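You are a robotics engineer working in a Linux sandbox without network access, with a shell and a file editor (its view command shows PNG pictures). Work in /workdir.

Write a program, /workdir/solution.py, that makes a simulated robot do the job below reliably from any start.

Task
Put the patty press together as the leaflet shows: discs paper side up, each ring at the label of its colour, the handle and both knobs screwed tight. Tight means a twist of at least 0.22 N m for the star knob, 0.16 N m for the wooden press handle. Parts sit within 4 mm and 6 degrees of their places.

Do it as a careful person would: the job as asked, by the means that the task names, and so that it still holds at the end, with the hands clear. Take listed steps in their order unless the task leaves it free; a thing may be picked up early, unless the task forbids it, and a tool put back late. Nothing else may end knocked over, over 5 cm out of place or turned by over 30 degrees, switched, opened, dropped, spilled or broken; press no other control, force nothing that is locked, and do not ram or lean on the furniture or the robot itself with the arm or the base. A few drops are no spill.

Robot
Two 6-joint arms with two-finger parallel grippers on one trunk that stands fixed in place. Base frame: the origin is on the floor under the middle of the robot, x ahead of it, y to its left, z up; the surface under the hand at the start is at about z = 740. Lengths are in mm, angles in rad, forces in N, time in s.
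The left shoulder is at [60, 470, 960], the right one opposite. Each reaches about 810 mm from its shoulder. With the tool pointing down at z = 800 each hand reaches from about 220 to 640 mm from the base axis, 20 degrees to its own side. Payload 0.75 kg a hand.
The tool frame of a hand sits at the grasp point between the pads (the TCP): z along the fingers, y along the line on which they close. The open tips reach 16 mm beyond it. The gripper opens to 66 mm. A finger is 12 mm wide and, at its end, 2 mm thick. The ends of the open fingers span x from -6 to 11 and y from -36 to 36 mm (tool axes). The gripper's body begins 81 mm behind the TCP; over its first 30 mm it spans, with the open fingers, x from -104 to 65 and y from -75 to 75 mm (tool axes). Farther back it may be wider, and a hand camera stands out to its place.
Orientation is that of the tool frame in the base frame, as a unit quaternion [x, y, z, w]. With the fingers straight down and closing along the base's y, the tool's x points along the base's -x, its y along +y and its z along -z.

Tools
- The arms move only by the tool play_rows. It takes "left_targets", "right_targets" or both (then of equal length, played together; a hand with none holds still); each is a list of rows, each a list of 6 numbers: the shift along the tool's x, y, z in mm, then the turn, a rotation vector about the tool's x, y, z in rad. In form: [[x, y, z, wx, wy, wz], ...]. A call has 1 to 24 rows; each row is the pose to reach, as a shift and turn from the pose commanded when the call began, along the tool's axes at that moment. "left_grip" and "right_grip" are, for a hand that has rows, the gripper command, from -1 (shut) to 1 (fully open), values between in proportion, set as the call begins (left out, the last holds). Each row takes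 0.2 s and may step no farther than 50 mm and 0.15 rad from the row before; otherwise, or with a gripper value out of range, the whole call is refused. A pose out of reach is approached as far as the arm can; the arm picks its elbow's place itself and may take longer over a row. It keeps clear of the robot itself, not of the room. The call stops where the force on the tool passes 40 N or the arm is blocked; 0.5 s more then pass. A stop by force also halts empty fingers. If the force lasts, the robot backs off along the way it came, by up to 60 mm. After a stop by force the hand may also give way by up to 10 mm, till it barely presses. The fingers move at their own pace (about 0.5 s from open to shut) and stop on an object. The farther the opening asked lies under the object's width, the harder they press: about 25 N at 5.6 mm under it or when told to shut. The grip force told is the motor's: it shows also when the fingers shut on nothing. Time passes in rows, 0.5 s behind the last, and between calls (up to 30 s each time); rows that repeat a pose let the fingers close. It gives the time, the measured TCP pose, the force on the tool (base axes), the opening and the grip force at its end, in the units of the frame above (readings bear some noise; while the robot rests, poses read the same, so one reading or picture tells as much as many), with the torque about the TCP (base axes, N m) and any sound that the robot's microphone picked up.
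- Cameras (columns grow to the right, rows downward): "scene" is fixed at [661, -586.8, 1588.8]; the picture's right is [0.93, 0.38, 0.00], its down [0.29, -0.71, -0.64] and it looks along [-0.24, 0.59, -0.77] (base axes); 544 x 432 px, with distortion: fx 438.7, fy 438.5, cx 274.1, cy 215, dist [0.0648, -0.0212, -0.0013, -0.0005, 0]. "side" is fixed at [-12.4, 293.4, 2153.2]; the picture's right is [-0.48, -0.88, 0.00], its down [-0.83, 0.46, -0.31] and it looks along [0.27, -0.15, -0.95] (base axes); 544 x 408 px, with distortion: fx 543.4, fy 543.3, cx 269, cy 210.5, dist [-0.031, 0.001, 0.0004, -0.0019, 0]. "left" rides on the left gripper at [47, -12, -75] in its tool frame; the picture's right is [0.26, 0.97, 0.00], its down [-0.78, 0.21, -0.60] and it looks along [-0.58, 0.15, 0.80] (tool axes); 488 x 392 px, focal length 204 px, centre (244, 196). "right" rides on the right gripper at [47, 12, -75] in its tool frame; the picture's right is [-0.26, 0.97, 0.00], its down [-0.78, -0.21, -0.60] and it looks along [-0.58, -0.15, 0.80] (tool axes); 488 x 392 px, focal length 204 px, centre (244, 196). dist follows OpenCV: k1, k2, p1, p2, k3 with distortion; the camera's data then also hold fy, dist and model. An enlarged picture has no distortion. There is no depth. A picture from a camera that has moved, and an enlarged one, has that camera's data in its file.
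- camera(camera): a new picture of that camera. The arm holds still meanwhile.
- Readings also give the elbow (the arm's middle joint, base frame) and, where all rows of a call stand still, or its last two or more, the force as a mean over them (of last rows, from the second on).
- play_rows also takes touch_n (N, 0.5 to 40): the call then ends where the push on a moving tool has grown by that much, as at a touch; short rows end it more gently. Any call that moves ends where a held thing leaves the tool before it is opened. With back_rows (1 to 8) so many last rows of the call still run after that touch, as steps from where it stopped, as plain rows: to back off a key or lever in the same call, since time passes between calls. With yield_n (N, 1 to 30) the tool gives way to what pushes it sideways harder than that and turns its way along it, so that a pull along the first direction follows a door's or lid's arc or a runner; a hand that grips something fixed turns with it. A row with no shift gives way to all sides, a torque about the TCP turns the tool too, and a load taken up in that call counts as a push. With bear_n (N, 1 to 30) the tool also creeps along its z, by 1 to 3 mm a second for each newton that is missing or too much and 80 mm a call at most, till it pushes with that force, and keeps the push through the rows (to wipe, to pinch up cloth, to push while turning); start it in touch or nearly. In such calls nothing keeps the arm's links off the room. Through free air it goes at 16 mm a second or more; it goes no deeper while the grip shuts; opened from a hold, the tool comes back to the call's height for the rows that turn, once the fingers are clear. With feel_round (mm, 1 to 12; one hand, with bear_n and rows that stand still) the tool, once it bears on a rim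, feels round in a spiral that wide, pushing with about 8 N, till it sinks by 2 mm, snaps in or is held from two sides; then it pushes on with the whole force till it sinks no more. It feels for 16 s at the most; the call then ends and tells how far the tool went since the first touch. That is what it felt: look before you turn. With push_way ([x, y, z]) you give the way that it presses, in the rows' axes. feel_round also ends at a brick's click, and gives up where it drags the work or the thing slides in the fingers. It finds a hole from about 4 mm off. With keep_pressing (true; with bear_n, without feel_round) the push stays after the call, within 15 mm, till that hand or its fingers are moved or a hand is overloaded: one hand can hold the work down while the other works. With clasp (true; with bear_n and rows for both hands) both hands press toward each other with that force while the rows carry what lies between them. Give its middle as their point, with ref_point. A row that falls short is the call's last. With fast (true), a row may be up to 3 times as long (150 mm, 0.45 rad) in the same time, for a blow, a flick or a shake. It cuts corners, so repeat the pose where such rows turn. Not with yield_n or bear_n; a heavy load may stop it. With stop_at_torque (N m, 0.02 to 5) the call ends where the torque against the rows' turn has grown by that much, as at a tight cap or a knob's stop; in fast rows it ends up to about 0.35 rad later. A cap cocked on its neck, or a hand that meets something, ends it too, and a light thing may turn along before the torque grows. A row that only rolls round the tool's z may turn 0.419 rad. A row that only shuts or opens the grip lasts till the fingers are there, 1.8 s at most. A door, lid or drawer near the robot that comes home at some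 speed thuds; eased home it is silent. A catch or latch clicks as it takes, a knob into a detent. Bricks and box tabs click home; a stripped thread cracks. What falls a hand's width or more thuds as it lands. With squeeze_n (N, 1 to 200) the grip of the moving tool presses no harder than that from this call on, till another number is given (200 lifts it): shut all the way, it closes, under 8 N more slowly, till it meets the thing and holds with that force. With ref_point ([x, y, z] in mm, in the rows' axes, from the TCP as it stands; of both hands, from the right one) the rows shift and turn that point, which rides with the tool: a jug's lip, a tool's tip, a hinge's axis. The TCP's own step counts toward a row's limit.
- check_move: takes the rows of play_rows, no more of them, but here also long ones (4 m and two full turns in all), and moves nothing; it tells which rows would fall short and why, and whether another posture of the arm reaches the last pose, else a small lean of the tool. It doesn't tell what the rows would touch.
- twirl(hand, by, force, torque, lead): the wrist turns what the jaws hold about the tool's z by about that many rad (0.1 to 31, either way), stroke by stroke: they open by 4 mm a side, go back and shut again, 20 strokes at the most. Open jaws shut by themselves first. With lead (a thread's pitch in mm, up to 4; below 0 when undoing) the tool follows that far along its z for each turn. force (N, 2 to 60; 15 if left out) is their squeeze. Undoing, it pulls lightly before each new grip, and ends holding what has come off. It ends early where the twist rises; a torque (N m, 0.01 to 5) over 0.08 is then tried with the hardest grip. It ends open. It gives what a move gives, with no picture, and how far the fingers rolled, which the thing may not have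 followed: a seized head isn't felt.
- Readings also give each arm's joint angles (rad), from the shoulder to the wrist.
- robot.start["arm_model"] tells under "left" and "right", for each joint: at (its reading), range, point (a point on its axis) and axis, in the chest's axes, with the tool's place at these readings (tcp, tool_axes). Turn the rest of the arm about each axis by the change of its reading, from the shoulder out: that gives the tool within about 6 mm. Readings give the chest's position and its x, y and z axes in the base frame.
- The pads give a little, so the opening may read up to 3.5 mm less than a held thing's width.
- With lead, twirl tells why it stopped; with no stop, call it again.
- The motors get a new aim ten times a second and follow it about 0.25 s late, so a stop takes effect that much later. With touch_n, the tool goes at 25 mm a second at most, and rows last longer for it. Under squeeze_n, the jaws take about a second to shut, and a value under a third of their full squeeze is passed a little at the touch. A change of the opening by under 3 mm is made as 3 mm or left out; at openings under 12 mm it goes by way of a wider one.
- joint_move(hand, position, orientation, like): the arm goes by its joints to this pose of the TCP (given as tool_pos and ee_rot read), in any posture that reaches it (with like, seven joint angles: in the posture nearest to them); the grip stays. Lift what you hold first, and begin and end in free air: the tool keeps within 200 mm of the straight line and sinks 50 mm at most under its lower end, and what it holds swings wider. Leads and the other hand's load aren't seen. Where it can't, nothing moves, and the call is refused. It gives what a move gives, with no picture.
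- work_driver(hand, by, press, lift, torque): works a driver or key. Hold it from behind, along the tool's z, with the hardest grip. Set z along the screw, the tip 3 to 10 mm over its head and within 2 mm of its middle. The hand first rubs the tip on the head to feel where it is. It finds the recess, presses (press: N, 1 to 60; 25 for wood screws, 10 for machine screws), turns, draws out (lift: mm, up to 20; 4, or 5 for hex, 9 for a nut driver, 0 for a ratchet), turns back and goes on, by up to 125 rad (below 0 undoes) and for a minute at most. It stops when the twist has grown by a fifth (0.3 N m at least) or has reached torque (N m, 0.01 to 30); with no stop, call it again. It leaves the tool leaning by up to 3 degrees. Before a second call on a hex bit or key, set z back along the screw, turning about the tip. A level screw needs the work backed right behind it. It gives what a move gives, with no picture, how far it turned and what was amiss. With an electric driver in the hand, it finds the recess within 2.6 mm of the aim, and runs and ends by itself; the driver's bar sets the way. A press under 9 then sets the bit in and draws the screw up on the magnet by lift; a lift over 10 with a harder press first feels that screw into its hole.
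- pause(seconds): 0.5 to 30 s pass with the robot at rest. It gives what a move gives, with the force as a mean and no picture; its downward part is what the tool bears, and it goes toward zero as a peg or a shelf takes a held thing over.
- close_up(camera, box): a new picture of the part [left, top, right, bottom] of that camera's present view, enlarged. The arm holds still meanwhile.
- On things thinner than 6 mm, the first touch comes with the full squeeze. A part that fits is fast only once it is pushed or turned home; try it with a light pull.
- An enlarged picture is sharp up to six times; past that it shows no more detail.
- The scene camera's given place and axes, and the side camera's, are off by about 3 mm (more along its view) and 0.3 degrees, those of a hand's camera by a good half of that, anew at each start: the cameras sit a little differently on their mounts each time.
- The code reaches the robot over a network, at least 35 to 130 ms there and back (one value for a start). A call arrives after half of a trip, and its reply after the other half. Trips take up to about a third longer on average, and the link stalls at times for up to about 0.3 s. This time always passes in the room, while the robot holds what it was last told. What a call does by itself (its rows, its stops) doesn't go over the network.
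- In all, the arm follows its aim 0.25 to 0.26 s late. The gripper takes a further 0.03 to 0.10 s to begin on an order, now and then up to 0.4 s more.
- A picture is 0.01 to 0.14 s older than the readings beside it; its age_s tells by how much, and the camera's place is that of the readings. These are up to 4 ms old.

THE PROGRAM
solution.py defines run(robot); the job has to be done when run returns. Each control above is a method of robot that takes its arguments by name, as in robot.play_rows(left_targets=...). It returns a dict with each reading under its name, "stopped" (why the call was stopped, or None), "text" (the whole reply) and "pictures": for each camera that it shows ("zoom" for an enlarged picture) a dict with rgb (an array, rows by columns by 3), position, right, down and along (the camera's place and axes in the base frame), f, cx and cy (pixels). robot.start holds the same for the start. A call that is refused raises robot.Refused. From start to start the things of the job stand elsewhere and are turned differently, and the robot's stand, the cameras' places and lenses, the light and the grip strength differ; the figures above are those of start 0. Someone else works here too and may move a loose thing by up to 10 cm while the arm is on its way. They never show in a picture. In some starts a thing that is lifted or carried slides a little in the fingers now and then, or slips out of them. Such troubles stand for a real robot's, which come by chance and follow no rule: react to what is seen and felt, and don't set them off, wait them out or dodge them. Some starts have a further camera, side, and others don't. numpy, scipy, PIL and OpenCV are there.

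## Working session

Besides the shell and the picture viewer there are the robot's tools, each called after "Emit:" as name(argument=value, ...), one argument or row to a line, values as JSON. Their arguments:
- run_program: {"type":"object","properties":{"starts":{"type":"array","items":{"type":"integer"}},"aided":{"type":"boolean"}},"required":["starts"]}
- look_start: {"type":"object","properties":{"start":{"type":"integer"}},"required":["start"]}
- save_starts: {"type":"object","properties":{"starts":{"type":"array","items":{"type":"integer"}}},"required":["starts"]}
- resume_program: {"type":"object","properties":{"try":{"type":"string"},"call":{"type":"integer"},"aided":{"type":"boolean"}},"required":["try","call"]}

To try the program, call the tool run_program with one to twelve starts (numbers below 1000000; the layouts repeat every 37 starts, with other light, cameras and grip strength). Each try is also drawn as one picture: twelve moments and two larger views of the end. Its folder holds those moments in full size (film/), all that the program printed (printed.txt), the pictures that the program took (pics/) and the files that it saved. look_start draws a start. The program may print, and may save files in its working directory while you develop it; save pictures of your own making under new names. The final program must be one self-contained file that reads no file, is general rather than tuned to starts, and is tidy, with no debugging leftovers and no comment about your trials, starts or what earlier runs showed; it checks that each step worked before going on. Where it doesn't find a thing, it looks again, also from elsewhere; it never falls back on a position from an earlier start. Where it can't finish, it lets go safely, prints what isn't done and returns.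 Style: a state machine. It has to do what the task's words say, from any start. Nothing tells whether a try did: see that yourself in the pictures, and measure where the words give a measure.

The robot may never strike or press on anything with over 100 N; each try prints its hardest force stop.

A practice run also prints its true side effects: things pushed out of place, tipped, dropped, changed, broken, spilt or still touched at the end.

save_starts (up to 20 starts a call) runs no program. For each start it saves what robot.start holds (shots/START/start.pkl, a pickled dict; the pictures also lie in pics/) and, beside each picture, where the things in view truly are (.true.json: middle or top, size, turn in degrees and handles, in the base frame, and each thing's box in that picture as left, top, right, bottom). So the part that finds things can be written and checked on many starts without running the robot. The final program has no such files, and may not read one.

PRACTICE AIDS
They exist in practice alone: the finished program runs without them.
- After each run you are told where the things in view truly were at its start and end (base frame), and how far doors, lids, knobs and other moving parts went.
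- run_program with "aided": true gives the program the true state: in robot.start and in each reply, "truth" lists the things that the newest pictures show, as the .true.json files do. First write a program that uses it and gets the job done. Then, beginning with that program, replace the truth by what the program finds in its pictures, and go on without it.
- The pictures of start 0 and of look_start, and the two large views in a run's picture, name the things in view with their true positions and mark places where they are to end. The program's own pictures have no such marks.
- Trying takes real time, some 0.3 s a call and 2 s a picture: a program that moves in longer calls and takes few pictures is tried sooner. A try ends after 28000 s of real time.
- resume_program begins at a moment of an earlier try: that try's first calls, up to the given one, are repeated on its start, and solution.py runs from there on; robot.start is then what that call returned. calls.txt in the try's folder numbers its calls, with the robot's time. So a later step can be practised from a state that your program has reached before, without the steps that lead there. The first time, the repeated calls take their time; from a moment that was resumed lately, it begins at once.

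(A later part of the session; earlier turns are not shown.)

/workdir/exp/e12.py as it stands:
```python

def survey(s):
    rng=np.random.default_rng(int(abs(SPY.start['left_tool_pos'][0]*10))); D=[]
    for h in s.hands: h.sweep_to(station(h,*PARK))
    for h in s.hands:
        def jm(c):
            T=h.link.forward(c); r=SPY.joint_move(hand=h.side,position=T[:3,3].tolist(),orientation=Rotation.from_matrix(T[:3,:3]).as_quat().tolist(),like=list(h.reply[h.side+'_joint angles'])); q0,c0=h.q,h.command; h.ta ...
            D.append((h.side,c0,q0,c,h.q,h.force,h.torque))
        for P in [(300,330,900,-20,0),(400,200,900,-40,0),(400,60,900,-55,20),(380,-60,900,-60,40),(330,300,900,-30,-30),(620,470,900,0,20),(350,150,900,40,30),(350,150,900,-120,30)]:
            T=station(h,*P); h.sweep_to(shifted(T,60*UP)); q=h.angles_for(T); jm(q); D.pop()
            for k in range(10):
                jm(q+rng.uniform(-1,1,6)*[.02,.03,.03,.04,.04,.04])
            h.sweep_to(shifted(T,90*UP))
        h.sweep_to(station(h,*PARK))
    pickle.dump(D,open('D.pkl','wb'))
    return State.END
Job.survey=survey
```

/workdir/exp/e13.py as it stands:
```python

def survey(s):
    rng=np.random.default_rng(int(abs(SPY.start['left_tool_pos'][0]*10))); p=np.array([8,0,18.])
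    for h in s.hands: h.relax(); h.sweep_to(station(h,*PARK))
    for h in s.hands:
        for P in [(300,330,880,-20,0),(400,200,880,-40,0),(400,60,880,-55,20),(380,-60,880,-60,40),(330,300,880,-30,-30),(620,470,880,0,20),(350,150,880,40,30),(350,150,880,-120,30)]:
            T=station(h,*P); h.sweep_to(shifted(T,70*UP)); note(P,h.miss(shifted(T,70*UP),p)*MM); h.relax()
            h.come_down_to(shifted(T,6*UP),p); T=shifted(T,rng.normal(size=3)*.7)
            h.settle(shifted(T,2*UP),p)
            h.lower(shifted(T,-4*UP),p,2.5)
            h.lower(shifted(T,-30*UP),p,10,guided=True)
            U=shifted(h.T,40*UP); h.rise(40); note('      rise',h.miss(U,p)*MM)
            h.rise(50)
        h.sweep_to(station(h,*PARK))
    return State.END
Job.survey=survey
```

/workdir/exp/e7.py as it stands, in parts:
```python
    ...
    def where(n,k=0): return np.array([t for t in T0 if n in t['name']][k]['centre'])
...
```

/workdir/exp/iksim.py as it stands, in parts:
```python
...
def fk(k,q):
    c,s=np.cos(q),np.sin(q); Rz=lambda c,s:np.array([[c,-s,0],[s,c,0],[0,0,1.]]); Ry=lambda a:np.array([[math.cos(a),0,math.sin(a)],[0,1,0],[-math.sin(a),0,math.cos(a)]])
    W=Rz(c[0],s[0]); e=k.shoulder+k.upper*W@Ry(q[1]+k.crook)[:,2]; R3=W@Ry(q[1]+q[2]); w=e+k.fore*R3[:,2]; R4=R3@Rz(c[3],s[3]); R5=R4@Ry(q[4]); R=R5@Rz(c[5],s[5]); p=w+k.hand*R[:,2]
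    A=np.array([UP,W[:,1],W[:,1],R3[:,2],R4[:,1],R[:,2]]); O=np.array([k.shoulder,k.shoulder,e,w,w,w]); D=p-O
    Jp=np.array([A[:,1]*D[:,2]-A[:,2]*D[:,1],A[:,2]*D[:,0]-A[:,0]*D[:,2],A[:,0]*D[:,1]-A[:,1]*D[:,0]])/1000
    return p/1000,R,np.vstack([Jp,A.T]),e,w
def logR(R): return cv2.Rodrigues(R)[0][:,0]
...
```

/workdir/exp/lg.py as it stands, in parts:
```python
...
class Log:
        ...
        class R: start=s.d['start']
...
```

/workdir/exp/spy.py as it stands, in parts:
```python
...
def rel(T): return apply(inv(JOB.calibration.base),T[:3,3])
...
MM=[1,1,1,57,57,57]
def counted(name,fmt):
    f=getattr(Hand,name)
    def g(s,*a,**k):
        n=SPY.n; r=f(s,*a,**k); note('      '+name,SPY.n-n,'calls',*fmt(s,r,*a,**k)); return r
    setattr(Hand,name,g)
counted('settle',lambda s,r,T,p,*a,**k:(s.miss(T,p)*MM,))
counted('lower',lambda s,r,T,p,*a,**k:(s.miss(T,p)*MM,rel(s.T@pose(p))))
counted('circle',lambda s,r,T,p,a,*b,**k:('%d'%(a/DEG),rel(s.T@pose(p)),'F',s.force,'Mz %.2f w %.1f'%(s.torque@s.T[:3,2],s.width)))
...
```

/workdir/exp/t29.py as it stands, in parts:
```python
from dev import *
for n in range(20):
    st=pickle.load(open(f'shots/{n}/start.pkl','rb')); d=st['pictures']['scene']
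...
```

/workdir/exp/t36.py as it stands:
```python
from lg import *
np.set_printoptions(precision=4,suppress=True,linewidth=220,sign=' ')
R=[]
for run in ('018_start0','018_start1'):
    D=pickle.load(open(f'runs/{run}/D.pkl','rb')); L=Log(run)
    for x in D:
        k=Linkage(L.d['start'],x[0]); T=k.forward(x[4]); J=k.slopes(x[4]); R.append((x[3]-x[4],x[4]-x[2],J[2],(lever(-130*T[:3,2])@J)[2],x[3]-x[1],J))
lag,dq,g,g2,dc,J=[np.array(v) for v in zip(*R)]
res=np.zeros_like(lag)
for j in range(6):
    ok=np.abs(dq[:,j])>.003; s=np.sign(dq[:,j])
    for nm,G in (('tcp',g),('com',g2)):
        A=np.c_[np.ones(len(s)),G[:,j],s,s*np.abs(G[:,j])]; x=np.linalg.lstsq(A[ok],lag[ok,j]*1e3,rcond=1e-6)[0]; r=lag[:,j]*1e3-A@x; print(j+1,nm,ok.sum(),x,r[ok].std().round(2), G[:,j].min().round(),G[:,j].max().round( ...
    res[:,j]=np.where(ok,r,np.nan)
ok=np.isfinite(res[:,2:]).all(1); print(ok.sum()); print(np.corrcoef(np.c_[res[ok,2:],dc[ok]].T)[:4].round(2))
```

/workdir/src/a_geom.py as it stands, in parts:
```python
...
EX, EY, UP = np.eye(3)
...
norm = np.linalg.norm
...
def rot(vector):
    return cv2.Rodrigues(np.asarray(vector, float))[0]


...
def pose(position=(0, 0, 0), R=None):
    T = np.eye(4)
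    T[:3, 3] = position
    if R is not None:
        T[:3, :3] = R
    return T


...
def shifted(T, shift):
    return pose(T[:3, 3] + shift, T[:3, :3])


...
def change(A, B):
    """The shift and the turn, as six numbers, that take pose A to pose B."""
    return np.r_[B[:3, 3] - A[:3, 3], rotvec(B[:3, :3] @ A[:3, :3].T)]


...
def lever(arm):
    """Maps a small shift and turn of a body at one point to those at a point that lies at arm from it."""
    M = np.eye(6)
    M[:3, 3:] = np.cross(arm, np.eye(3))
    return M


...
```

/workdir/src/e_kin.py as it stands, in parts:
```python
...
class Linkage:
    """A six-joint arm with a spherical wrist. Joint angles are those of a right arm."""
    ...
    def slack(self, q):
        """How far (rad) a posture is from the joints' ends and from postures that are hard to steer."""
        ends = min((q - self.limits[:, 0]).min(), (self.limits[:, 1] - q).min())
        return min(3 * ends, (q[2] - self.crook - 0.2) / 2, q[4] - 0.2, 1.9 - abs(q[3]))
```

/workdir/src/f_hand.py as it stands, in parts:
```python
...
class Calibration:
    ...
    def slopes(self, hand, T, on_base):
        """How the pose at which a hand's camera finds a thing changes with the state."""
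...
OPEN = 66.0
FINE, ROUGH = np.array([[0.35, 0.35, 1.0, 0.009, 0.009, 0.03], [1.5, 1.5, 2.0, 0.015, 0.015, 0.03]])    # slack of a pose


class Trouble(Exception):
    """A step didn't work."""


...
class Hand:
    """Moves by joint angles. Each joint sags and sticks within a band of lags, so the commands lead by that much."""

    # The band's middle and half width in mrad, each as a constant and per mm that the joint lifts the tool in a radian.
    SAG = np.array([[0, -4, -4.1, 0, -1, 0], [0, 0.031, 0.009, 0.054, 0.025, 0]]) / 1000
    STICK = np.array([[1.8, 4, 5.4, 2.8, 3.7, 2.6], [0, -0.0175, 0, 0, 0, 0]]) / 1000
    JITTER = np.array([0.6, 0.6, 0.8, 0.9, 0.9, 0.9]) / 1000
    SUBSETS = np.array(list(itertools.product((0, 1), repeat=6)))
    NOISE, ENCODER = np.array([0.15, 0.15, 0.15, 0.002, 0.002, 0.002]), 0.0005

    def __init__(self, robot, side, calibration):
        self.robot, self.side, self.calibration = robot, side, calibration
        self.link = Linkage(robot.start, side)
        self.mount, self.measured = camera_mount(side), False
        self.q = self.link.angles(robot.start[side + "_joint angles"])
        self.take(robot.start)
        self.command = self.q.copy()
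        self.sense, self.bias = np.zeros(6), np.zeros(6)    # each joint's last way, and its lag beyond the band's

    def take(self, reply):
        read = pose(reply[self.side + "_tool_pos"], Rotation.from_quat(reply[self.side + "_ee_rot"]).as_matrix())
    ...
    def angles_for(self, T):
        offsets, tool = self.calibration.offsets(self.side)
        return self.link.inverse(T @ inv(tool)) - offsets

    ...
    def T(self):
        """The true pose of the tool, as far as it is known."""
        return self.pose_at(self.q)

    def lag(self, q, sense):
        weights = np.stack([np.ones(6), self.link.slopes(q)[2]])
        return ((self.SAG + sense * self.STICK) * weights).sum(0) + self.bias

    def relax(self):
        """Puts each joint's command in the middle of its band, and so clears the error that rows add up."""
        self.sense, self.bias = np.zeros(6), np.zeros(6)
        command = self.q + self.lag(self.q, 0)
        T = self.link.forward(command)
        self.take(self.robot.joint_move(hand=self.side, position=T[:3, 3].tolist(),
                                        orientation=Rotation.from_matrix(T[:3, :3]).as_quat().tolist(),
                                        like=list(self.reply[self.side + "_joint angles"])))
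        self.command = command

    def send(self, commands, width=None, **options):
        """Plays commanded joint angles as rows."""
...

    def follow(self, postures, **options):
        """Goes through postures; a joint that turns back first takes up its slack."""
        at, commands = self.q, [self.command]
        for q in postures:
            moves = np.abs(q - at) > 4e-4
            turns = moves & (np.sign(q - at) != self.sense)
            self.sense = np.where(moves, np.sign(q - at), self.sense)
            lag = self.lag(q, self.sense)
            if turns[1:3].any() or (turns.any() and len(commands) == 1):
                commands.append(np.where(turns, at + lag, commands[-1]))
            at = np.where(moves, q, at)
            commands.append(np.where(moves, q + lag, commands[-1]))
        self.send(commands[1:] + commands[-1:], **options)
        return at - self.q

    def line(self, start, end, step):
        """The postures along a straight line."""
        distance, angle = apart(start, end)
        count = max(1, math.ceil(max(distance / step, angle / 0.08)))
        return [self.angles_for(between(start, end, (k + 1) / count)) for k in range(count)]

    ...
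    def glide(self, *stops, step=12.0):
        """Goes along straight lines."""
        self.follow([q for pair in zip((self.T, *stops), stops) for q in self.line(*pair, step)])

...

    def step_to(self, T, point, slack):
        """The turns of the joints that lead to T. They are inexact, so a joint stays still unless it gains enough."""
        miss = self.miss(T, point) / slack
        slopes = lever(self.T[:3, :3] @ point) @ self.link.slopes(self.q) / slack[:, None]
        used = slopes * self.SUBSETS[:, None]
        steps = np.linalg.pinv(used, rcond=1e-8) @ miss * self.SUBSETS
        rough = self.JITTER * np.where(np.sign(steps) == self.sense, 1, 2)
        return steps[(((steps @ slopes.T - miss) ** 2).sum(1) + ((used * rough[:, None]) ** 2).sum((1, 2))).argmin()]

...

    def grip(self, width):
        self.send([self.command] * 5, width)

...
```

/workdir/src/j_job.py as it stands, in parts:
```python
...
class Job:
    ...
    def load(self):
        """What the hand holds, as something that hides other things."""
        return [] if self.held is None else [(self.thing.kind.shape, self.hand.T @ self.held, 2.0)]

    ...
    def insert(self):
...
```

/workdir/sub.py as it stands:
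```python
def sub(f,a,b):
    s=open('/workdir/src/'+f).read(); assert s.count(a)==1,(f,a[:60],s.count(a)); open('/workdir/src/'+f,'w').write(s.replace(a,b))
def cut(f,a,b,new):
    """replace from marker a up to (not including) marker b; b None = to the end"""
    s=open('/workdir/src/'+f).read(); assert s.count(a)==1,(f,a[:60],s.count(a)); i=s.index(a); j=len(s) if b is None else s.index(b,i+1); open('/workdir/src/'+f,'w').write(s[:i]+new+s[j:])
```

```bash
cd /workdir && cat exp/iksim.py; sed -n 20,24p runs/019_start0/calls.txt | cut -c1-600; ./py -c "
import pickle;d=pickle.load(open('shots/0/start.pkl','rb'));print(d['text'][:1500]);print(d['arm_model']['right'])"
```

```text
from lg import *
import itertools
def fk(k,q):
    c,s=np.cos(q),np.sin(q); Rz=lambda c,s:np.array([[c,-s,0],[s,c,0],[0,0,1.]]); Ry=lambda a:np.array([[math.cos(a),0,math.sin(a)],[0,1,0],[-math.sin(a),0,math.cos(a)]])
    W=Rz(c[0],s[0]); e=k.shoulder+k.upper*W@Ry(q[1]+k.crook)[:,2]; R3=W@Ry(q[1]+q[2]); w=e+k.fore*R3[:,2]; R4=R3@Rz(c[3],s[3]); R5=R4@Ry(q[4]); R=R5@Rz(c[5],s[5]); p=w+k.hand*R[:,2]
    A=np.array([UP,W[:,1],W[:,1],R3[:,2],R4[:,1],R[:,2]]); O=np.array([k.shoulder,k.shoulder,e,w,w,w]); D=p-O
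    Jp=np.array([A[:,1]*D[:,2]-A[:,2]*D[:,1],A[:,2]*D[:,0]-A[:,0]*D[:,2],A[:,0]*D[:,1]-A[:,1]*D[:,0]])/1000
    return p/1000,R,np.vstack([Jp,A.T]),e,w
def logR(R): return cv2.Rodrigues(R)[0][:,0]
def data(run,side):
    L=Log(run); k=Linkage(L.d['start'],side); M=[m for m in L.d['moves'] if m['side']==side]
    for m in M: m['poses']=[fk(k,q)[:2] for q in np.vstack([m['c0'],m['commands']])]
    return k,M
def simulate(k,M,lam,w,tp,tr,sub=2,iters=30):
    a=M[0]['c0'].copy(); W=np.array([1,1,1,w,w,w]); out=[]; st=fk(k,a)
    for m in M:
        path=[]
        for (p0,R0),(p1,R1) in zip(m['poses'],m['poses'][1:]):
            d=logR(R1@R0.T)
            for i in range(sub):
                s=(i+1)/sub; p=p0+s*(p1-p0); R=rot(s*d)@R0
                for it in range(iters):
                    e=np.r_[p-st[0],logR(R@st[1].T)]
                    if norm(e[:3])<tp and norm(e[3:])<tr: break
                    J=st[2]*W[:,None]; a=a+J.T@np.linalg.solve(J@J.T+lam*lam*np.eye(6),e*W); st=fk(k,a)
                path.append(a)
        out.append(np.array(path))
    return out
def friction(M,paths,band):
    E=[]
    for m,P in zip(M,paths):
        q=m['q0']
        for a in P: q=np.clip(q,a-band,a+band)
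        E.append(q-m['q'])
    return np.array(E)*1000
if __name__=='__main__':
    D=[data('016_start1','left'),data('016_start9','right')]; band=np.array([2.5,10,8,3,5,3])/1000
    def score(*p,**kw):
        E=np.vstack([friction(M,simulate(k,M,*p,**kw),band) for k,M in D]); return np.sqrt((E**2).mean(0))
    print('exact',score(1e-4,1,1e-5,1e-5))
    res=[]
    for p in itertools.product((.02,.05,.1),(.15,.3,.6),(.001,.002,.004),(.01,.02,.04)):
        s=score(*p); res.append((s[[0,3,5]].sum(),p,s))
    for r in sorted(res,key=lambda r:r[0])[:10]: print(r[1],r[2])
20 33.5 s play_rows
21 34.3 s joint_move
22 36.4 s play_rows
23 37.5 s play_rows
24 38.7 s play_rows
clock: 0.0
left_tool_pos: [376.4, 180.5, 1002.7]
left_ee_rot: [0.002, 1.0, 0.005, -0.005]
left_ft_force: [0.8, 0.1, -0.3]
left_wrist_torque: [-0.01, 0.0, 0.03]
left_gripper_width: 65.9
left_grasp_force: 0.0
left_joint angles: [0.742, 0.257, 0.0, 1.424, 0.0, 1.477, 0.737]
left_elbow: [158.8, 380.1, 1234.8]
right_tool_pos: [319.0, -151.1, 1066.6]
right_ee_rot: [-0.002, 1.0, -0.006, -0.004]
right_ft_force: [-1.2, -0.4, 0.5]
right_wrist_torque: [0.04, 0.01, 0.02]
right_gripper_width: 65.9
right_grasp_force: 0.0
right_joint angles: [0.888, 0.188, 0.0, 1.306, 0.0, 1.662, 0.885]
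right_elbow: [132.9, -381.0, 1244.0]
chest position: [0.1, 0.1, 960.1]
chest axes: [[1.0, 0.0004, 0.0], [-0.0004, 1.0, 0.0], [0.0, 0.0, 1.0]]
{'at': [0.88837, 0.18867, 0.0, 1.30638, 0.00017, 1.66225, 0.88418], 'range': [[-3.05433, 3.05433], [-1.81514, 1.22173], [0.0, 0.0], [0.03491, 3.10669], [-3.05433, 3.05433], [-1.8326, 2.19911], [-3.05433, 3.05433]], 'point': [[60.0, -470.0, -48.0], [60.0, -470.0, 0.0], [60.0, -470.0, 0.0], [132.4, -380.9, 283.5], [258.2, -226.2, 298.6], [321.0, -148.8, 306.2], [320.0, -150.0, 201.5]], 'axis': [[0.0, 0.0, 1.0], [-0.7761, 0.6307, 0.0], [0.0, 0.0, 0.0], [-0.7761, 0.6307, 0.0], [0.6289, 0.7738, 0.0757], [-0.7761, 0.6306, 0.0002], [-0.0102, -0.0121, -0.9999]], 'slides': [False, False, False, False, False, False, False], 'tcp': [319.1, -151.2, 106.5], 'tool_axes': [[-1.0, -0.0034, 0.0094], [-0.0035, 0.9999, -0.0121], [-0.0094, -0.0121, -0.9999]]}
```

```bash
cd /workdir && python3 - <<'E'
s=open('exp/e12.py').read()
s=s.replace("like=list(h.reply[h.side+'_joint angles'])","like=np.insert(c*h.link.signs,2,0).tolist()")
s=s.replace("for h in s.hands:\n        def jm","for h in s.hands[:1]:\n        def jm").replace("range(10)","range(20)")
open('exp/e12.py','w').write(s)
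E
./mk spy exp/e12.py
```

```text
(no output)
```

Emit:
run_program(
  starts=[0],
  aided=true,
)

```text
start 0: the program ran to its end; ended at 215 s after 190 calls; force stops 0; side effects: none; picture: runs/020_start0/film.png
truly, at the start (base frame, mm): patty press base middle [478.0, -7.0, 797.0], turned -85.0 degrees; lifter disc middle [325.0, 203.0, 744.0], turned -91.0 degrees; red mould ring middle [529.0, 443.0, 753.0], turned 151.0 degrees; press follower middle [515.0, 260.0, 758.0], turned 180.0 degrees; lifter disc middle [315.0, 286.0, 744.0], turned 29.0 degrees; yellow mould ring middle [403.0, 228.0, 753.0], turned 83.0 degrees; press follower middle [648.0, 298.0, 758.0], turned -125.0 degrees; lifter disc middle [338.0, 406.0, 744.0], turned 63.0 degrees; green mould ring middle [529.0, 334.0, 753.0], turned -94.0 degrees; press follower middle [628.0, 393.0, 758.0], turned 13.0 degrees; press bar middle [329.0, 2.0, 752.0], turned -89.0 degrees; stop sleeve middle [382.0, -221.0, 763.0], turned -53.0 degrees; press spring middle [507.0, -224.0, 755.0], turned 157.0 degrees; stop sleeve middle [383.0, -112.0, 763.0], turned 24.0 degrees; press spring middle [274.0, -159.0, 755.0], turned 51.0 degrees; star knob middle [317.0, -226.0, 752.0], turned -45.0 degrees
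truly, at the end (base frame, mm): patty press base middle [478.0, -7.0, 797.0], turned -85.0 degrees; lifter disc middle [325.0, 203.0, 744.0], turned -91.0 degrees; red mould ring middle [529.0, 443.0, 753.0], turned 151.0 degrees; press follower middle [515.0, 260.0, 758.0], turned 180.0 degrees; lifter disc middle [315.0, 286.0, 744.0], turned 29.0 degrees; yellow mould ring middle [403.0, 228.0, 753.0], turned 83.0 degrees; press follower middle [648.0, 298.0, 758.0], turned -125.0 degrees; lifter disc middle [338.0, 406.0, 744.0], turned 63.0 degrees; green mould ring middle [529.0, 334.0, 753.0], turned -94.0 degrees; press follower middle [628.0, 393.0, 758.0], turned 13.0 degrees; press bar middle [329.0, 2.0, 752.0], turned -89.0 degrees; stop sleeve middle [382.0, -221.0, 763.0], turned -53.0 degrees; press spring middle [507.0, -224.0, 755.0], turned 157.0 degrees; stop sleeve middle [383.0, -112.0, 763.0], turned 24.0 degrees; press spring middle [274.0, -159.0, 755.0], turned 51.0 degrees; star knob middle [317.0, -226.0, 752.0], turned -45.0 degrees
calls 190 cpu 1 done 0
```

```bash
cd /workdir && sed -i "s/for run in ('018_start0','018_start1')/for run in sys.argv[1:]/" exp/t36.py && ./py exp/t36.py 020_start0; cat runs/020_start0/notes.txt | head
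```

```text
1 tcp 115 [ 0.1012  0.      2.0961  0.    ] 1.64 0.0 0.0
1 com 115 [ 0.1012 -0.      2.0961  0.    ] 1.64 -0.0 0.0
2 tcp 68 [-4.0612  0.0312  4.8185  0.0195] 2.22 -624.0 -267.0
2 com 68 [ 1.5932  0.0451  2.2456  0.0261] 1.69 -540.0 -272.0
3 tcp 108 [-5.6138  0.0036  7.1289  0.0026] 2.48 -403.0 -144.0
3 com 108 [-3.8804  0.0102  6.7138  0.0042] 2.48 -319.0 -215.0
4 tcp 148 [-0.2003  0.0498  3.6375 -0.0013] 3.73 -90.0 91.0
4 com 148 [-0.2003  0.1427  3.6375 -0.0037] 3.73 -32.0 32.0
5 tcp 142 [-1.1807  0.0314  4.499  -0.0121] 3.28 -130.0 110.0
5 com 142 [-1.1807  0.0901  4.499  -0.0346] 3.28 -46.0 38.0
6 tcp 137 [ 0.9078 -0.      2.9927  0.    ] 4.3 -0.0 0.0
6 com 137 [ 0.9078 -0.      2.9927  0.    ] 4.3 -0.0 0.0
77
[[ 1.   -0.05 -0.78 -0.05  0.04 -0.02  0.13 -0.21 -0.15  0.09]
 [-0.05  1.   -0.09 -0.76  0.07  0.15 -0.13  0.25 -0.   -0.16]
 [-0.78 -0.09  1.    0.05 -0.07 -0.06  0.16  0.1   0.22  0.02]
 [-0.05 -0.76  0.05  1.   -0.12 -0.01  0.1  -0.22  0.01  0.16]]
```

```bash
which gcc cc g++ clang tcc rustc go; python3 -c "import numba" 2>&1 | tail -1
cd /workdir && cat > exp/ik2.py <<'E'
from iksim import *
SAG,STICK=Hand.SAG,Hand.STICK/.87
def prep(run,side):
    L=Log(run); k=Linkage(L.d['start'],side); M=[m for m in L.d['moves'] if m['side']==side]; prev=None
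    for m in M:
        m['reset']=prev is None or norm(prev-m['c0'])>1e-9; prev=m['commands'][-1]
        m['poses']=[fk(k,q)[:2] for q in np.vstack([m['c0'],m['commands']])]
        W=np.stack([np.ones(6),k.slopes(m['q'])[2]]); m['mid']=(SAG*W).sum(0); m['half']=(STICK*W).sum(0)
    return k,M
def sim(k,M,lam,w,tp,tr,sub=1,iters=30,least=0,gain=1,anchor=False):
    W=np.array([1,1,1,w,w,w]); E=[]; I=lam*lam*np.eye(6)
    for m in M:
        if m['reset']: a=m['c0'].copy(); st=fk(k,a)
        P=m['poses']
        if anchor: D=st[1]@P[0][1].T; P=[(st[0]+D@(p-P[0][0]),D@R) for p,R in P]
        q=m['q0']
        for (p0,R0),(p1,R1) in zip(P,P[1:]):
            d=logR(R1@R0.T)
            for i in range(sub):
                s=(i+1)/sub; p=p0+s*(p1-p0); R=rot(s*d)@R0
                for it in range(iters):
                    e=np.r_[p-st[0],logR(R@st[1].T)]
                    if it>=least and e[:3]@e[:3]<tp*tp and e[3:]@e[3:]<tr*tr: break
                    J=st[2]*W[:,None]; a=a+gain*J.T@np.linalg.solve(J@J.T+I,e*W); st=fk(k,a)
                q=np.clip(q,a-m['mid']-m['half'],a-m['mid']+m['half'])
        if len(P)<10: E.append(q-m['q'])
    return np.array(E)*1000
if __name__=='__main__':
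    k,M=prep('019_start0','right')
    def score(*p,**kw): return np.sqrt((sim(k,M,*p,**kw)**2).mean(0))
    print('exact',score(1e-4,1,1e-5,1e-5))
    res=[]
    for p in itertools.product((.01,.05,.1,.2),(.15,.3,1),(.0005,.001,.002,.003),(.005,.01,.02),(1,2)):
        s=score(*p); res.append((norm(s),p,s))
    for r in sorted(res,key=lambda r:r[0])[:12]: print(r[1],r[2])
E
time ./py exp/ik2.py
```

```text
ModuleNotFoundError: No module named 'numba'
exact [0.74 2.27 3.44 3.23 3.78 4.07]
(0.1, 1, 0.001, 0.005, 1) [0.75 2.22 3.16 3.34 3.88 3.92]
(0.1, 1, 0.001, 0.01, 1) [0.75 2.22 3.16 3.34 3.89 3.93]
(0.1, 1, 0.001, 0.02, 1) [0.75 2.22 3.16 3.34 3.89 3.93]
(0.05, 1, 0.0005, 0.005, 2) [0.74 2.23 3.34 3.21 3.79 4.02]
(0.05, 1, 0.0005, 0.01, 2) [0.74 2.23 3.34 3.21 3.79 4.02]
(0.05, 1, 0.0005, 0.02, 2) [0.74 2.23 3.34 3.21 3.79 4.02]
(0.05, 1, 0.002, 0.005, 1) [0.75 2.2  3.28 3.35 3.85 3.95]
(0.05, 1, 0.002, 0.005, 2) [0.74 2.22 3.33 3.25 3.88 3.93]
(0.01, 0.3, 0.002, 0.005, 1) [0.74 2.22 3.4  3.34 3.77 3.96]
(0.1, 1, 0.0005, 0.005, 1) [0.74 2.18 3.27 3.37 3.83 4.02]
(0.1, 1, 0.0005, 0.01, 1) [0.74 2.18 3.26 3.37 3.83 4.02]
(0.1, 1, 0.0005, 0.02, 1) [0.74 2.18 3.26 3.37 3.83 4.02]which: no gcc in (/usr/local/sbin:/usr/local/bin:/usr/sbin:/usr/bin:/sbin:/bin)
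which: no cc in (/usr/local/sbin:/usr/local/bin:/usr/sbin:/usr/bin:/sbin:/bin)
which: no g++ in (/usr/local/sbin:/usr/local/bin:/usr/sbin:/usr/bin:/sbin:/bin)
which: no clang in (/usr/local/sbin:/usr/local/bin:/usr/sbin:/usr/bin:/sbin:/bin)
which: no tcc in (/usr/local/sbin:/usr/local/bin:/usr/sbin:/usr/bin:/sbin:/bin)
which: no rustc in (/usr/local/sbin:/usr/local/bin:/usr/sbin:/usr/bin:/sbin:/bin)
which: no go in (/usr/local/sbin:/usr/local/bin:/usr/sbin:/usr/bin:/sbin:/bin)

real	0m24.849s
user	0m25.018s
sys	0m0.032s
```

```bash
cd /workdir && cat >> exp/t36.py <<'E'
ok=np.isfinite(res).all(1); E=np.einsum('nij,nj->ni',J[ok],res[ok]/1e3)*[1,1,1,1e3,1e3,1e3]
Q=np.array([x[4] for run in sys.argv[1:] for x in pickle.load(open(f'runs/{run}/D.pkl','rb'))])[ok]
C=np.einsum('nij,nj->ni',J[ok],dc[ok])*[1,1,1,1e3,1e3,1e3]
loc=lambda E:np.array([np.r_[rot(-q[0]*UP)@e[:3],rot(-q[0]*UP)@e[3:]] for q,e in zip(Q,E)])
E,C=loc(E),loc(C); np.set_printoptions(precision=2); print(ok.sum(),E.std(0)); print(np.corrcoef(np.c_[E,C].T)[:6])
print(np.corrcoef(res[ok].T)); print(np.c_[E,C][:25].round(1))
E
./py exp/t36.py 020_start0 018_start0 018_start1 | tail -42
```

```text
[[ 1.   -0.05 -0.64 -0.07 -0.01 -0.11  0.17 -0.13 -0.19 -0.09]
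 [-0.05  1.   -0.19 -0.7  -0.01 -0.09 -0.07  0.27 -0.04 -0.12]
 [-0.64 -0.19  1.    0.18  0.03  0.09  0.23 -0.03  0.3   0.05]
 [-0.07 -0.7   0.18  1.   -0.02  0.09  0.07 -0.15  0.05  0.14]]
83 [ 0.58  0.58  0.84  2.62  4.06  3.09]
[[ 1.    0.01  0.5   0.07 -0.62 -0.36  0.38  0.01  0.17  0.14 -0.23 -0.32]
 [ 0.01  1.    0.07  0.03  0.01  0.22  0.01 -0.41  0.07 -0.12 -0.11 -0.15]
 [ 0.5   0.07  1.   -0.01 -0.72 -0.29  0.28 -0.01  0.14  0.17 -0.24 -0.17]
 [ 0.07  0.03 -0.01  1.   -0.08 -0.3   0.12  0.06  0.13  0.21 -0.17 -0.12]
 [-0.62  0.01 -0.72 -0.08  1.    0.2  -0.48 -0.1  -0.29 -0.19  0.45  0.15]
 [-0.36  0.22 -0.29 -0.3   0.2   1.   -0.14 -0.08 -0.08 -0.05  0.11  0.16]]
[[ 1.   -0.03 -0.1  -0.63  0.16  0.48]
 [-0.03  1.   -0.67 -0.04  0.62 -0.06]
 [-0.1  -0.67  1.    0.14 -0.75 -0.25]
 [-0.63 -0.04  0.14  1.   -0.24 -0.63]
 [ 0.16  0.62 -0.75 -0.24  1.    0.16]
 [ 0.48 -0.06 -0.25 -0.63  0.16  1.  ]]
[[ -0.6  -0.2  -0.3   2.4  -1.9   3.  -13.    0.2  -1.8 -16.4  -6.7  34.6]
 [ -0.   -0.   -0.2   5.5   1.5   1.4  12.   12.2   6.3  32.  -37.9 -19.7]
 [  0.7  -0.6   0.1   0.4   2.3  -0.7   3.   -9.4   4.2 -39.4  35.3 -31.1]
 [  0.4   0.6   0.2  -3.3  -0.3   4.4   2.8   9.1  -6.8  10.4  15.3  28.9]
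 [ -1.3   0.8   0.    0.3   6.4   1.6  -9.6  -1.5 -13.6 -30.   44.6  11. ]
 [ -0.1   0.4   0.3   0.2   4.9   0.9  -9.5  -6.7  -0.1  46.8  39.   10.5]
 [  1.3   1.    0.6   3.   -4.   -3.8  12.1  -1.1   5.6 -14.9 -27.  -16.6]
 [ -0.1   0.3  -0.5   4.4   3.2  -1.6   1.2  -9.7  -9.3 -17.4  -1.1  18.5]
 [  0.8  -0.5   0.5   1.7  -0.4  -2.1   4.1  11.9 -10.4  42.9   5.5 -58.9]
 [ -0.4   0.7  -0.6   0.4   0.   -2.2 -24.5 -19.  -42.3 -54.  134.6  52.3]
 [  0.6  -0.7  -0.   -0.1  -1.9  -2.8  -2.9  13.3 -19.6 -28.5  50.1  82.8]
 [ -0.3  -0.2  -0.9  -4.4  -1.5   1.9  -2.9   6.7  13.5 -51.  -13.9  40.4]
 [ -0.7  -1.1  -0.7  -0.6   6.5   1.2 -14.7  15.4 -32.9  44.5  97.4  -6.9]
 [ -0.3   0.6   0.2   0.8  -0.5  -1.5 -11.3  21.   15.1  50.1   9.8 -35.6]
 [  0.1   0.1  -0.2  -1.3   1.6   3.6   7.1   5.  -10.8   8.2  -5.6  51.4]
 [  0.2   0.1  -0.2  -2.4   0.   -3.1 -14.7   1.3 -17.5 -42.1  77.1  25.5]
 [  0.6  -0.7   0.7   0.2   0.4  -4.3   2.4  -4.4   6.    3.7   7.9   0.6]
 [  0.2   0.4   0.1  -0.2   3.1   2.4  -4.    3.5  21.7 -40.1  -9.6  55.4]
 [ -0.    0.1   1.1  -3.5   0.8  -1.9  -5.4 -14.3  22.3 -33.2   6.6 -31.8]
 [  0.6   0.1   0.8   0.8  -5.8  -2.7   5.3   4.7  29.3 -17.3 -36.4   0.2]
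 [  1.3  -0.4   0.6   0.1  -3.2  -2.6   8.2  -3.7  18.2  17.7 -20.    0.9]
 [ -0.2   0.1   0.1  -0.9   0.7   1.8   1.2  -9.8   2.8  -3.2  -8.7  22.2]
 [  0.2   0.    0.6  -2.2  -2.9   0.5  -0.6  12.6  27.   37.8 -68.5  59.1]
 [ -0.7   0.5  -0.1   0.8   4.   -1.4 -13.    0.3  -1.8 -16.5  -6.7  34.6]
 [  0.3  -0.8   0.3   3.5   0.   -4.1   1.1 -11.    1.7 -43.1  35.1 -37.7]]
```

```bash
cd /workdir && cat > tmp/ed.py <<'E'
from sub import *
cut('f_hand.py','    JITTER = ','    NOISE, ENCODER','''    LEAST = np.array([0.6, 1.0, 1.5, 2.0, 2.0, 2.0]) / 1000     # a joint doesn't turn back for less
    STEERING = np.array([1.0, 0, 0, 1.5, 3.0, 3.0])             # shares of the joints in small corrections
''')
sub('f_hand.py','''        self.command = self.q.copy()
        self.sense, self.bias = np.zeros(6), np.zeros(6)    # each joint's last way, and its lag beyond the band's
''','''        self.command, self.sense = self.q.copy(), np.zeros(6)    # sense: the way that each joint turned last
''')
sub('f_hand.py',').sum(0) + self.bias',').sum(0)')
sub('f_hand.py','''        self.sense, self.bias = np.zeros(6), np.zeros(6)
        command = self.q + self.lag(self.q, 0)
''','''        command = self.q + self.lag(self.q, 0)
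''')
sub('f_hand.py','''        self.command = command

    def send''','''        self.command, self.sense = command, np.zeros(6)

    def send''')
cut('f_hand.py','    def follow(self','    def line(self','''    def follow(self, postures, **options):
        """Goes through postures; a joint that turns back first takes up its slack."""
        at, commands = self.q, [self.command]
        extra = self.command - at - self.lag(at, self.sense)
        for q in postures:
            onward = np.sign(q - at) == self.sense
            turns = ~onward & (np.abs(q - at) > self.LEAST)
            self.sense = np.where(turns, np.sign(q - at), self.sense)
            lag = self.lag(q, self.sense) + extra
            if turns[1:3].any():
                commands.append(np.where(turns, at + lag, commands[-1]))
            at = np.where(onward | turns, q, at)
            commands.append(at + lag)
        self.send(commands[1:] + commands[-1:], **options)

''')
cut('f_hand.py','    def step_to(self','    def grip(self','''    def steer(self, T, point, drop, yaw_arm=0.0):
        """Goes down by drop and meanwhile brings a point (tool axes) over where it is at the pose T.

        yaw_arm is the distance from the point at which a turn about the vertical matters.
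        """
        miss = self.miss(T, point)
        if norm(miss[:2]) > 2.2 or norm(miss[3:5]) > 0.022 or abs(miss[5]) > 0.05:
            self.follow([self.angles_for(shifted(T, -(miss[2] + drop) * UP))])
            return
        rows = np.eye(6)[[0, 1, 5]] * np.array([[1], [1], [max(yaw_arm, 10)]])
        slopes = rows @ lever(self.T[:3, :3] @ point) @ self.link.slopes(self.q) * self.STEERING
        correction = self.STEERING * np.linalg.lstsq(slopes, rows @ miss * (0.7, 0.7, 0.7 * (yaw_arm > 0)), rcond=None)[0]
        self.follow([self.angles_for(shifted(self.T, -drop * UP)) + correction])

    def come_down_to(self, T):
        """Goes to a pose from straight above."""
        self.glide(shifted(T, max(8.0, self.T[2, 3] - T[2, 3] - 10) * UP), T)

    def lower(self, T, point, stride, give=3.5, guided=False, yaw_arm=0.0):
        """Steps down to T till the tool is held up by give; returns how far above T a point (tool axes) ends.

        If guided, the tool keeps to the upright line that it is on.
        """
        above, behind = -self.miss(T, point)[2], 0.0
        while above > 0.6 and behind < give:
            drop = min(stride, max(above, 1.5))
            self.steer(self.T if guided else T, point, drop, yaw_arm)
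            before, above = above, -self.miss(T, point)[2]
            short = drop - (before - above)
            behind = behind + short if short > 0.4 * drop else 0.0
        return above

''')
cut('f_hand.py','FINE, ROUGH','\n\nclass Trouble','')
sub('a_geom.py','import itertools\n','')
E
./py tmp/ed.py
python3 - <<'E'
s=open('/workdir/exp/spy.py').read()
s=s.replace("counted('settle',lambda s,r,T,p,*a,**k:(s.miss(T,p)*MM,))","counted('come_down_to',lambda s,r,T:(change(s.T,T)*MM,))\nSTEPS=[]\nwrapm(Hand,'steer',lambda s,r,T,p,*a:STEPS.append(s.miss(T,p)))")
s=s.replace("counted('lower',lambda s,r,T,p,*a,**k:(s.miss(T,p)*MM,rel(s.T@pose(p))))","counted('lower',lambda s,r,T,p,*a,**k:(s.miss(T,p)*MM,rel(s.T@pose(p)),'' if k.get('guided') else ' '.join('%.1f'%norm(m[:2]) for m in STEPS),STEPS.clear() or ''))")
open('/workdir/exp/spy.py','w').write(s)
s=open('/workdir/exp/e13.py').read()
a=s.index("            h.come_down_to"); b=s.index("            h.lower(shifted(T,-30")
s=s[:a]+"            h.come_down_to(shifted(T,10*UP)); T=shifted(T,rng.normal(size=3)*.7)\n            h.lower(shifted(T,-4*UP),p,2.0)\n"+s[b:]
open('/workdir/exp/e13.py','w').write(s)
E
./mk spy exp/e13.py
```

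```text
(no output)
```

Emit:
run_program(
  starts=[0],
  aided=true,
)

```text
start 0: the program ran to its end; ended at 379 s after 260 calls; force stops 0; side effects: none; picture: runs/021_start0/film.png
truly, at the start (base frame, mm): patty press base middle [478.0, -7.0, 797.0], turned -85.0 degrees; lifter disc middle [325.0, 203.0, 744.0], turned -91.0 degrees; red mould ring middle [529.0, 443.0, 753.0], turned 151.0 degrees; press follower middle [515.0, 260.0, 758.0], turned 180.0 degrees; lifter disc middle [315.0, 286.0, 744.0], turned 29.0 degrees; yellow mould ring middle [403.0, 228.0, 753.0], turned 83.0 degrees; press follower middle [648.0, 298.0, 758.0], turned -125.0 degrees; lifter disc middle [338.0, 406.0, 744.0], turned 63.0 degrees; green mould ring middle [529.0, 334.0, 753.0], turned -94.0 degrees; press follower middle [628.0, 393.0, 758.0], turned 13.0 degrees; press bar middle [329.0, 2.0, 752.0], turned -89.0 degrees; stop sleeve middle [382.0, -221.0, 763.0], turned -53.0 degrees; press spring middle [507.0, -224.0, 755.0], turned 157.0 degrees; stop sleeve middle [383.0, -112.0, 763.0], turned 24.0 degrees; press spring middle [274.0, -159.0, 755.0], turned 51.0 degrees; star knob middle [317.0, -226.0, 752.0], turned -45.0 degrees
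truly, at the end (base frame, mm): patty press base middle [478.0, -7.0, 797.0], turned -85.0 degrees; lifter disc middle [325.0, 203.0, 744.0], turned -91.0 degrees; red mould ring middle [529.0, 443.0, 753.0], turned 151.0 degrees; press follower middle [515.0, 260.0, 758.0], turned 180.0 degrees; lifter disc middle [315.0, 286.0, 744.0], turned 29.0 degrees; yellow mould ring middle [403.0, 228.0, 753.0], turned 83.0 degrees; press follower middle [648.0, 298.0, 758.0], turned -125.0 degrees; lifter disc middle [338.0, 406.0, 744.0], turned 63.0 degrees; green mould ring middle [529.0, 334.0, 753.0], turned -94.0 degrees; press follower middle [628.0, 393.0, 758.0], turned 13.0 degrees; press bar middle [329.0, 2.0, 752.0], turned -89.0 degrees; stop sleeve middle [382.0, -221.0, 763.0], turned -53.0 degrees; press spring middle [507.0, -224.0, 755.0], turned 157.0 degrees; stop sleeve middle [383.0, -112.0, 763.0], turned 24.0 degrees; press spring middle [274.0, -159.0, 755.0], turned 51.0 degrees; star knob middle [317.0, -226.0, 752.0], turned -45.0 degrees
calls 260 cpu 3 done 0
```

```bash
cd /workdir && sed 's/\] \[[^]]*\]/]/' runs/021_start0/notes.txt | cut -c1-115
```

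```text
(300, 330, 880, -20, 0) [ 0.   0.4  0.  -0.1  0.2  0.1]
      come_down_to 1 calls [-1.4 -1.  -3.3 -0.4  0.4 -0.1]
      lower 9 calls [-0.   0.5  1.4 -0.3  0.2 -0.3] 0.4 0.6 0.1 0.2 1.2 1.0 0.5 0.7 0.5 
      lower 3 calls [-0.6  0.2  0.5 -0.2  0.2 -0.4]  
      rise [ 2.1  0.7  1.7  0.2 -0.2  0.1]
(400, 200, 880, -40, 0) [-1.3  0.2  0.3 -0.   0.3  0.1]
      come_down_to 1 calls [-0.5 -0.3 -1.8 -0.4  0.3 -0.1]
      lower 8 calls [ 0.1 -0.1  0.  -0.1 -0.1  0.4] 0.4 0.8 0.6 0.6 0.3 0.4 0.3 0.1 
      lower 3 calls [ 0.4  0.1  0.1 -0.1 -0.   0.4]  
      rise [ 1.3  1.2  2.5  0.2 -0.3 -0. ]
(400, 60, 880, -55, 20) [ 1.3  1.1 -2.1 -0.2  0.3 -0.3]
      come_down_to 1 calls [ 0.1 -0.6 -1.2 -0.3  0.2  0. ]
      lower 8 calls [-0.2  0.5  0.2  0.  -0.1 -0.1] 1.9 0.4 1.6 0.1 0.2 0.2 0.7 0.5 
      lower 3 calls [-0.8 -0.1 -0.4 -0.1 -0.1  0. ]  
      rise [ 1.4  1.3  5.2  0.4 -0.4 -0. ]
(380, -60, 880, -60, 40) [ 0.8 -0.1 -1.3  0.2  0.2 -0.3]
      come_down_to 1 calls [-0.5 -1.4 -3.8 -0.7  0.4  0. ]
      lower 8 calls [-0.7  1.2  1.5  0.   0.3  0.1] 1.8 1.4 1.8 0.7 0.5 1.0 1.2 1.4 
      lower 3 calls [-0.8  0.7 -0.4 -0.1  0.2  0.2]  
      rise [ 1.5  1.8  3.4  0.5 -0.3 -0.2]
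(330, 300, 880, -30, -30) [-0.8 -0.8  0.7 -0.2 -0.1 -0.1]
      come_down_to 1 calls [-0.6 -0.1  0.2  0.2  0.1  0. ]
      lower 7 calls [ 0.   0.3  0.1  0.1  0.  -0.4] 0.6 0.4 0.4 0.5 0.2 0.3 0.3 
      lower 3 calls [ 0.3  0.9  0.2  0.2  0.  -0.3]  
      rise [ 1.3  1.5  3.3  0.5 -0.5 -0.1]
(620, 470, 880, 0, 20) [-0.2  1.3 -3.1 -0.2  0.7  0.2]
      come_down_to 1 calls [-0.4  0.4 -0.2  0.2  0.3 -0.2]
      lower 7 calls [-0.6 -0.1 -0.3  0.2  0.3 -0.1] 0.4 0.8 0.8 0.4 0.5 0.1 0.6 
      lower 3 calls [-1.1 -0.6 -0.3  0.2  0.4 -0.2]  
      rise [ 2.1  0.3  4.   0.1 -0.7  0.2]
(350, 150, 880, 40, 30) [-0.4 -0.1  1.7 -0.2 -0.5 -0.3]
      come_down_to 1 calls [ 0.4 -0.9 -1.  -0.3 -0.   0. ]
      lower 8 calls [ 0.6  0.4  0.5  0.3 -0.1 -0.4] 1.3 0.7 1.0 1.0 1.2 0.4 0.6 0.8 
      lower 3 calls [ 1.3  0.1  0.9  0.2 -0.1 -0.2]  
      rise [ 0.3  1.1  2.7  0.6 -0.2 -0. ]
(350, 150, 880, -120, 30) [-1.3 -0.6 -2.2 -0.3  0.4  0.3]
      come_down_to 1 calls [ 0.5 -1.  -1.1  0.1  0.1  0. ]
      lower 7 calls [ 0.1  0.7  1.2 -0.   0.2  0.3] 0.4 0.9 0.5 1.0 0.4 0.8 0.7 
      lower 3 calls [-0.7  0.4 -0.1  0.   0.3  0. ]  
      rise [ 2.5  1.7  2.9  0.2 -0.3 -0.1]
(300, 330, 880, -20, 0) [-1.2 -1.1  1.1 -0.1  0.1 -0.3]
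      come_down_to 1 calls [-0.3 -0.7 -1.5  0.1  0.4 -0.1]
      lower 7 calls [ 0.3 -0.1  0.2  0.   0.3  0.1] 0.4 0.4 0.5 0.2 0.7 0.5 0.3 
      lower 3 calls [-0.3  0.2  1.   0.1  0.4  0.1]  
      rise [ 0.8 -0.5 -0.1 -0.2 -0.2  0.2]
(400, 200, 880, -40, 0) [ 0.2 -1.4  1.1  0.  -0.3 -0.3]
      come_down_to 1 calls [-1.9 -0.1 -1.6  0.1  0.  -0.2]
      lower 6 calls [-0.4 -0.6 -0.5 -0.2  0.2  0.1] 0.4 0.8 0.8 0.5 0.8 0.7 
      lower 3 calls [-0.4 -1.1  0.5 -0.3  0.1  0.1]  
      rise [ 1.6 -1.1  2.1 -0.4 -0.4  0.1]
(400, 60, 880, -55, 20) [ 0.5  1.1 -1.5  0.3  0.   0. ]
      come_down_to 1 calls [ 0.3 -0.9 -1.1  0.1  0.1  0.1]
      lower 7 calls [ 0.6 -0.2  0.2  0.   0.1 -0. ] 0.8 0.5 1.2 0.3 0.3 0.6 0.7 
      lower 3 calls [ 0.2  0.2 -0.6  0.   0.2 -0.1]  
      rise [ 1.3 -0.1  1.7 -0.4 -0.4 -0. ]
(380, -60, 880, -60, 40) [-0.6  0.6 -2.   0.   0.1  0.1]
      come_down_to 1 calls [-1.4 -0.3 -1.2  0.3  0.2 -0.1]
      lower 8 calls [-0.2 -0.6  0.5 -0.   0.   0.1] 0.9 1.0 1.2 0.8 0.4 0.3 0.3 0.7 
      lower 3 calls [-0.6 -0.1 -0.2  0.1  0.   0.1]  
      rise [ 0.5 -0.6  3.9  0.2  0.1  0.2]
(330, 300, 880, -30, -30) [-1.3 -1.  -0.7 -0.7 -0.  -0.1]
      come_down_to 1 calls [-0.5  0.2  0.3 -0.1  0.1 -0.2]
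      lower 8 calls [ 0.7  0.2  0.2 -0.1 -0.7 -0. ] 0.6 0.3 0.7 0.9 0.7 1.0 1.0 0.7 
      lower 3 calls [ 1.3 -0.8  0.5 -0.3 -0.8  0.1]  
      rise [ 0.6 -0.4  0.5  0.1 -0.2  0.2]
(620, 470, 880, 0, 20) [-1.1 -2.4 -2.2 -0.1  0.3 -0.6]
      come_down_to 1 calls [-1.  -0.4 -0.9  0.   0.3 -0.1]
      lower 8 calls [-0.2 -0.1  1.1  0.1  0.3  0.3] 0.4 1.4 0.8 1.3 0.6 0.6 0.7 0.2 
      lower 3 calls [-0.7  0.   0.8  0.2  0.3  0.3]  
      rise [ 0.4  0.3  1.1  0.  -0.6  0.1]
(350, 150, 880, 40, 30) [-1.3  0.6 -0.3  0.1  0.1  0.2]
      come_down_to 1 calls [-0.4 -0.4 -0.4 -0.1 -0.   0.2]
      lower 7 calls [ 0.5  0.1 -0.3  0.  -0.   0.4] 0.5 0.2 0.4 0.5 1.0 0.7 0.5 
      lower 3 calls [ 0.6 -0.3  1.1 -0.2 -0.2  0.4]  
      rise [ 0.  -0.5  0.6 -0.3  0.2 -0.5]
(350, 150, 880, -120, 30) [-1.2 -0.2 -2.8  0.4  0.7 -0.1]
      come_down_to 1 calls [-1.4  0.5 -0.2  0.2  0.   0.1]
      lower 7 calls [ 1.3  0.5 -0.1 -0.2  0.  -0. ] 0.8 0.2 0.3 0.4 1.4 1.5 1.4 
      lower 3 calls [ 0.4 -0.3 -0.3 -0.3  0.2  0.1]  
      rise [ 0.8 -0.7  3.6 -0.1 -0.2 -0.1]
```

```bash
cd /workdir && grep -n "handle" runs/015_start7/notes.txt | tail -8; n=$(grep "see_held handle" runs/015_start7/notes.txt | head -1 | sed 's/ *fit\([0-9]*\).*/\1/'); ./py exp/lg.py 015_start7 $((n-1)) $n
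```

```text
30:   found [('spring', 423, -332), ('knob', 364, -266), ('bar', 604, -39), ('bar', 300, 30), ('handle', 499, -307), ('spring', 543, -395), ('sleeve', 560, 55), ('sleeve', 291, -318), ('knob', 300, -201), ('follower', 541, 233), ('yellow ring', 453, 217), ('green ring', 447, 319), ('red ring', 536, 349), ('disc', 374, 196), ('follower', 710, 392), ('disc', 325, 293), ('disc', 368, 378), ('follower', 681, 298)] missing []
491:[534] approach handle t=702 cpu=63
493:[538] grasp handle t=715 cpu=65
495:   fit176 locate handle sup 0.65 n 52 [ 3.1  1.   0.7  0.4 -0.   0.8]
498:   fit177 see_held handle sup 0.41 n 18 [-0.4 -1.  -0.2  1.1 -0.   0.9]
499:   TROUBLE the handle has shifted in the fingers
500:[548] recover handle t=729 cpu=65
501:[548] finish handle t=729 cpu=65
```

View /workdir/tmp/m.png

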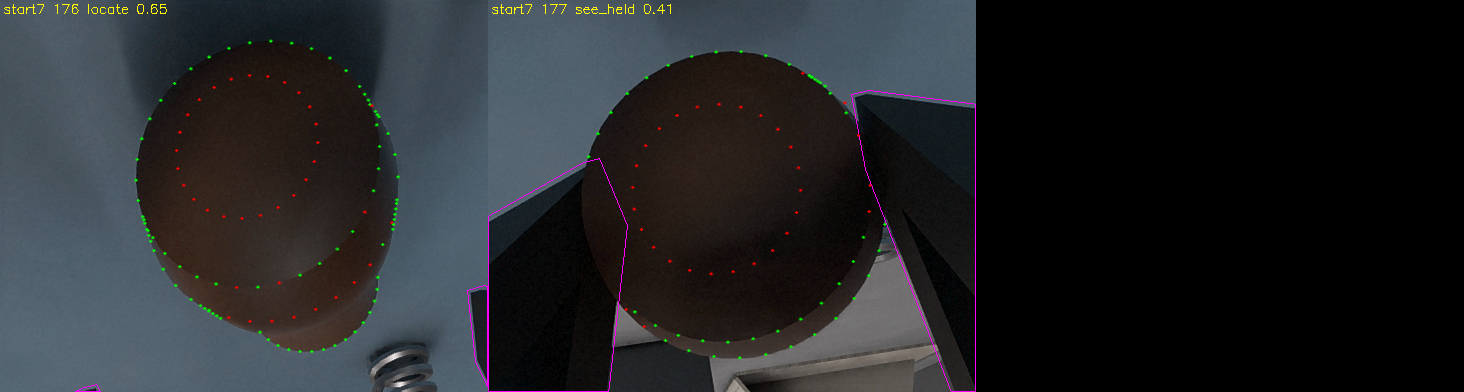

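```bash
cd /workdir && grep -h "confirmed bar" runs/01[56]*/notes.txt | cut -c1-50 | tr '\n' ';'; grep -n "confirmed bar" runs/016_start1/notes.txt | cut -c1-50; ./py exp/lg.py 015_start7 3 5 6 016_start1 $(grep "confirmed bar" runs/016_start1/notes.txt | sed 's/ *fit\([0-9]*\).*/\1/' | head -3)
```

```text
   fit4 confirmed bar sup 0.61 n 171 [-4.2 -1.7  2;   fit6 confirmed bar sup 0.94 n 298 [-1.1 -0.5 -5;   fit4 confirmed bar sup 0.68 n 207 [ 6.4  2.2  3;   fit5 confirmed bar sup 0.66 n 168 [ 7.1  2.3  1;   fit6 confirmed bar sup 0.58 n 160 [-0.5  0.5 -1;   fit8 confirmed bar sup 1.00 n 278 [-0.5  0.4 -2;   fit3 confirmed bar sup 0.63 n 158 [-0.4 -3.2  1;   fit5 confirmed bar sup 0.98 n 277 [-0.3  0.  -1;   fit6 confirmed bar sup 0.75 n 169 [-0.6  3.4 -2;   fit5 confirmed bar sup 0.99 n 276 [-0.5  0.5 -2;   fit3 confirmed bar sup 0.65 n 164 [-1.6 -0.1  1;   fit5 confirmed bar sup 0.98 n 278 [-0.2 -0.  -1;   fit6 confirmed bar sup 0.74 n 211 [-0.7 -0.3 -2;   fit7 confirmed bar sup 0.73 n 164 [-0.8  3.5 -3;   fit1 confirmed bar sup 1.00 n 349 [-0.7 -0.7 -0;7:   fit5 confirmed bar sup 0.99 n 276 [-0.5  0.5 
```

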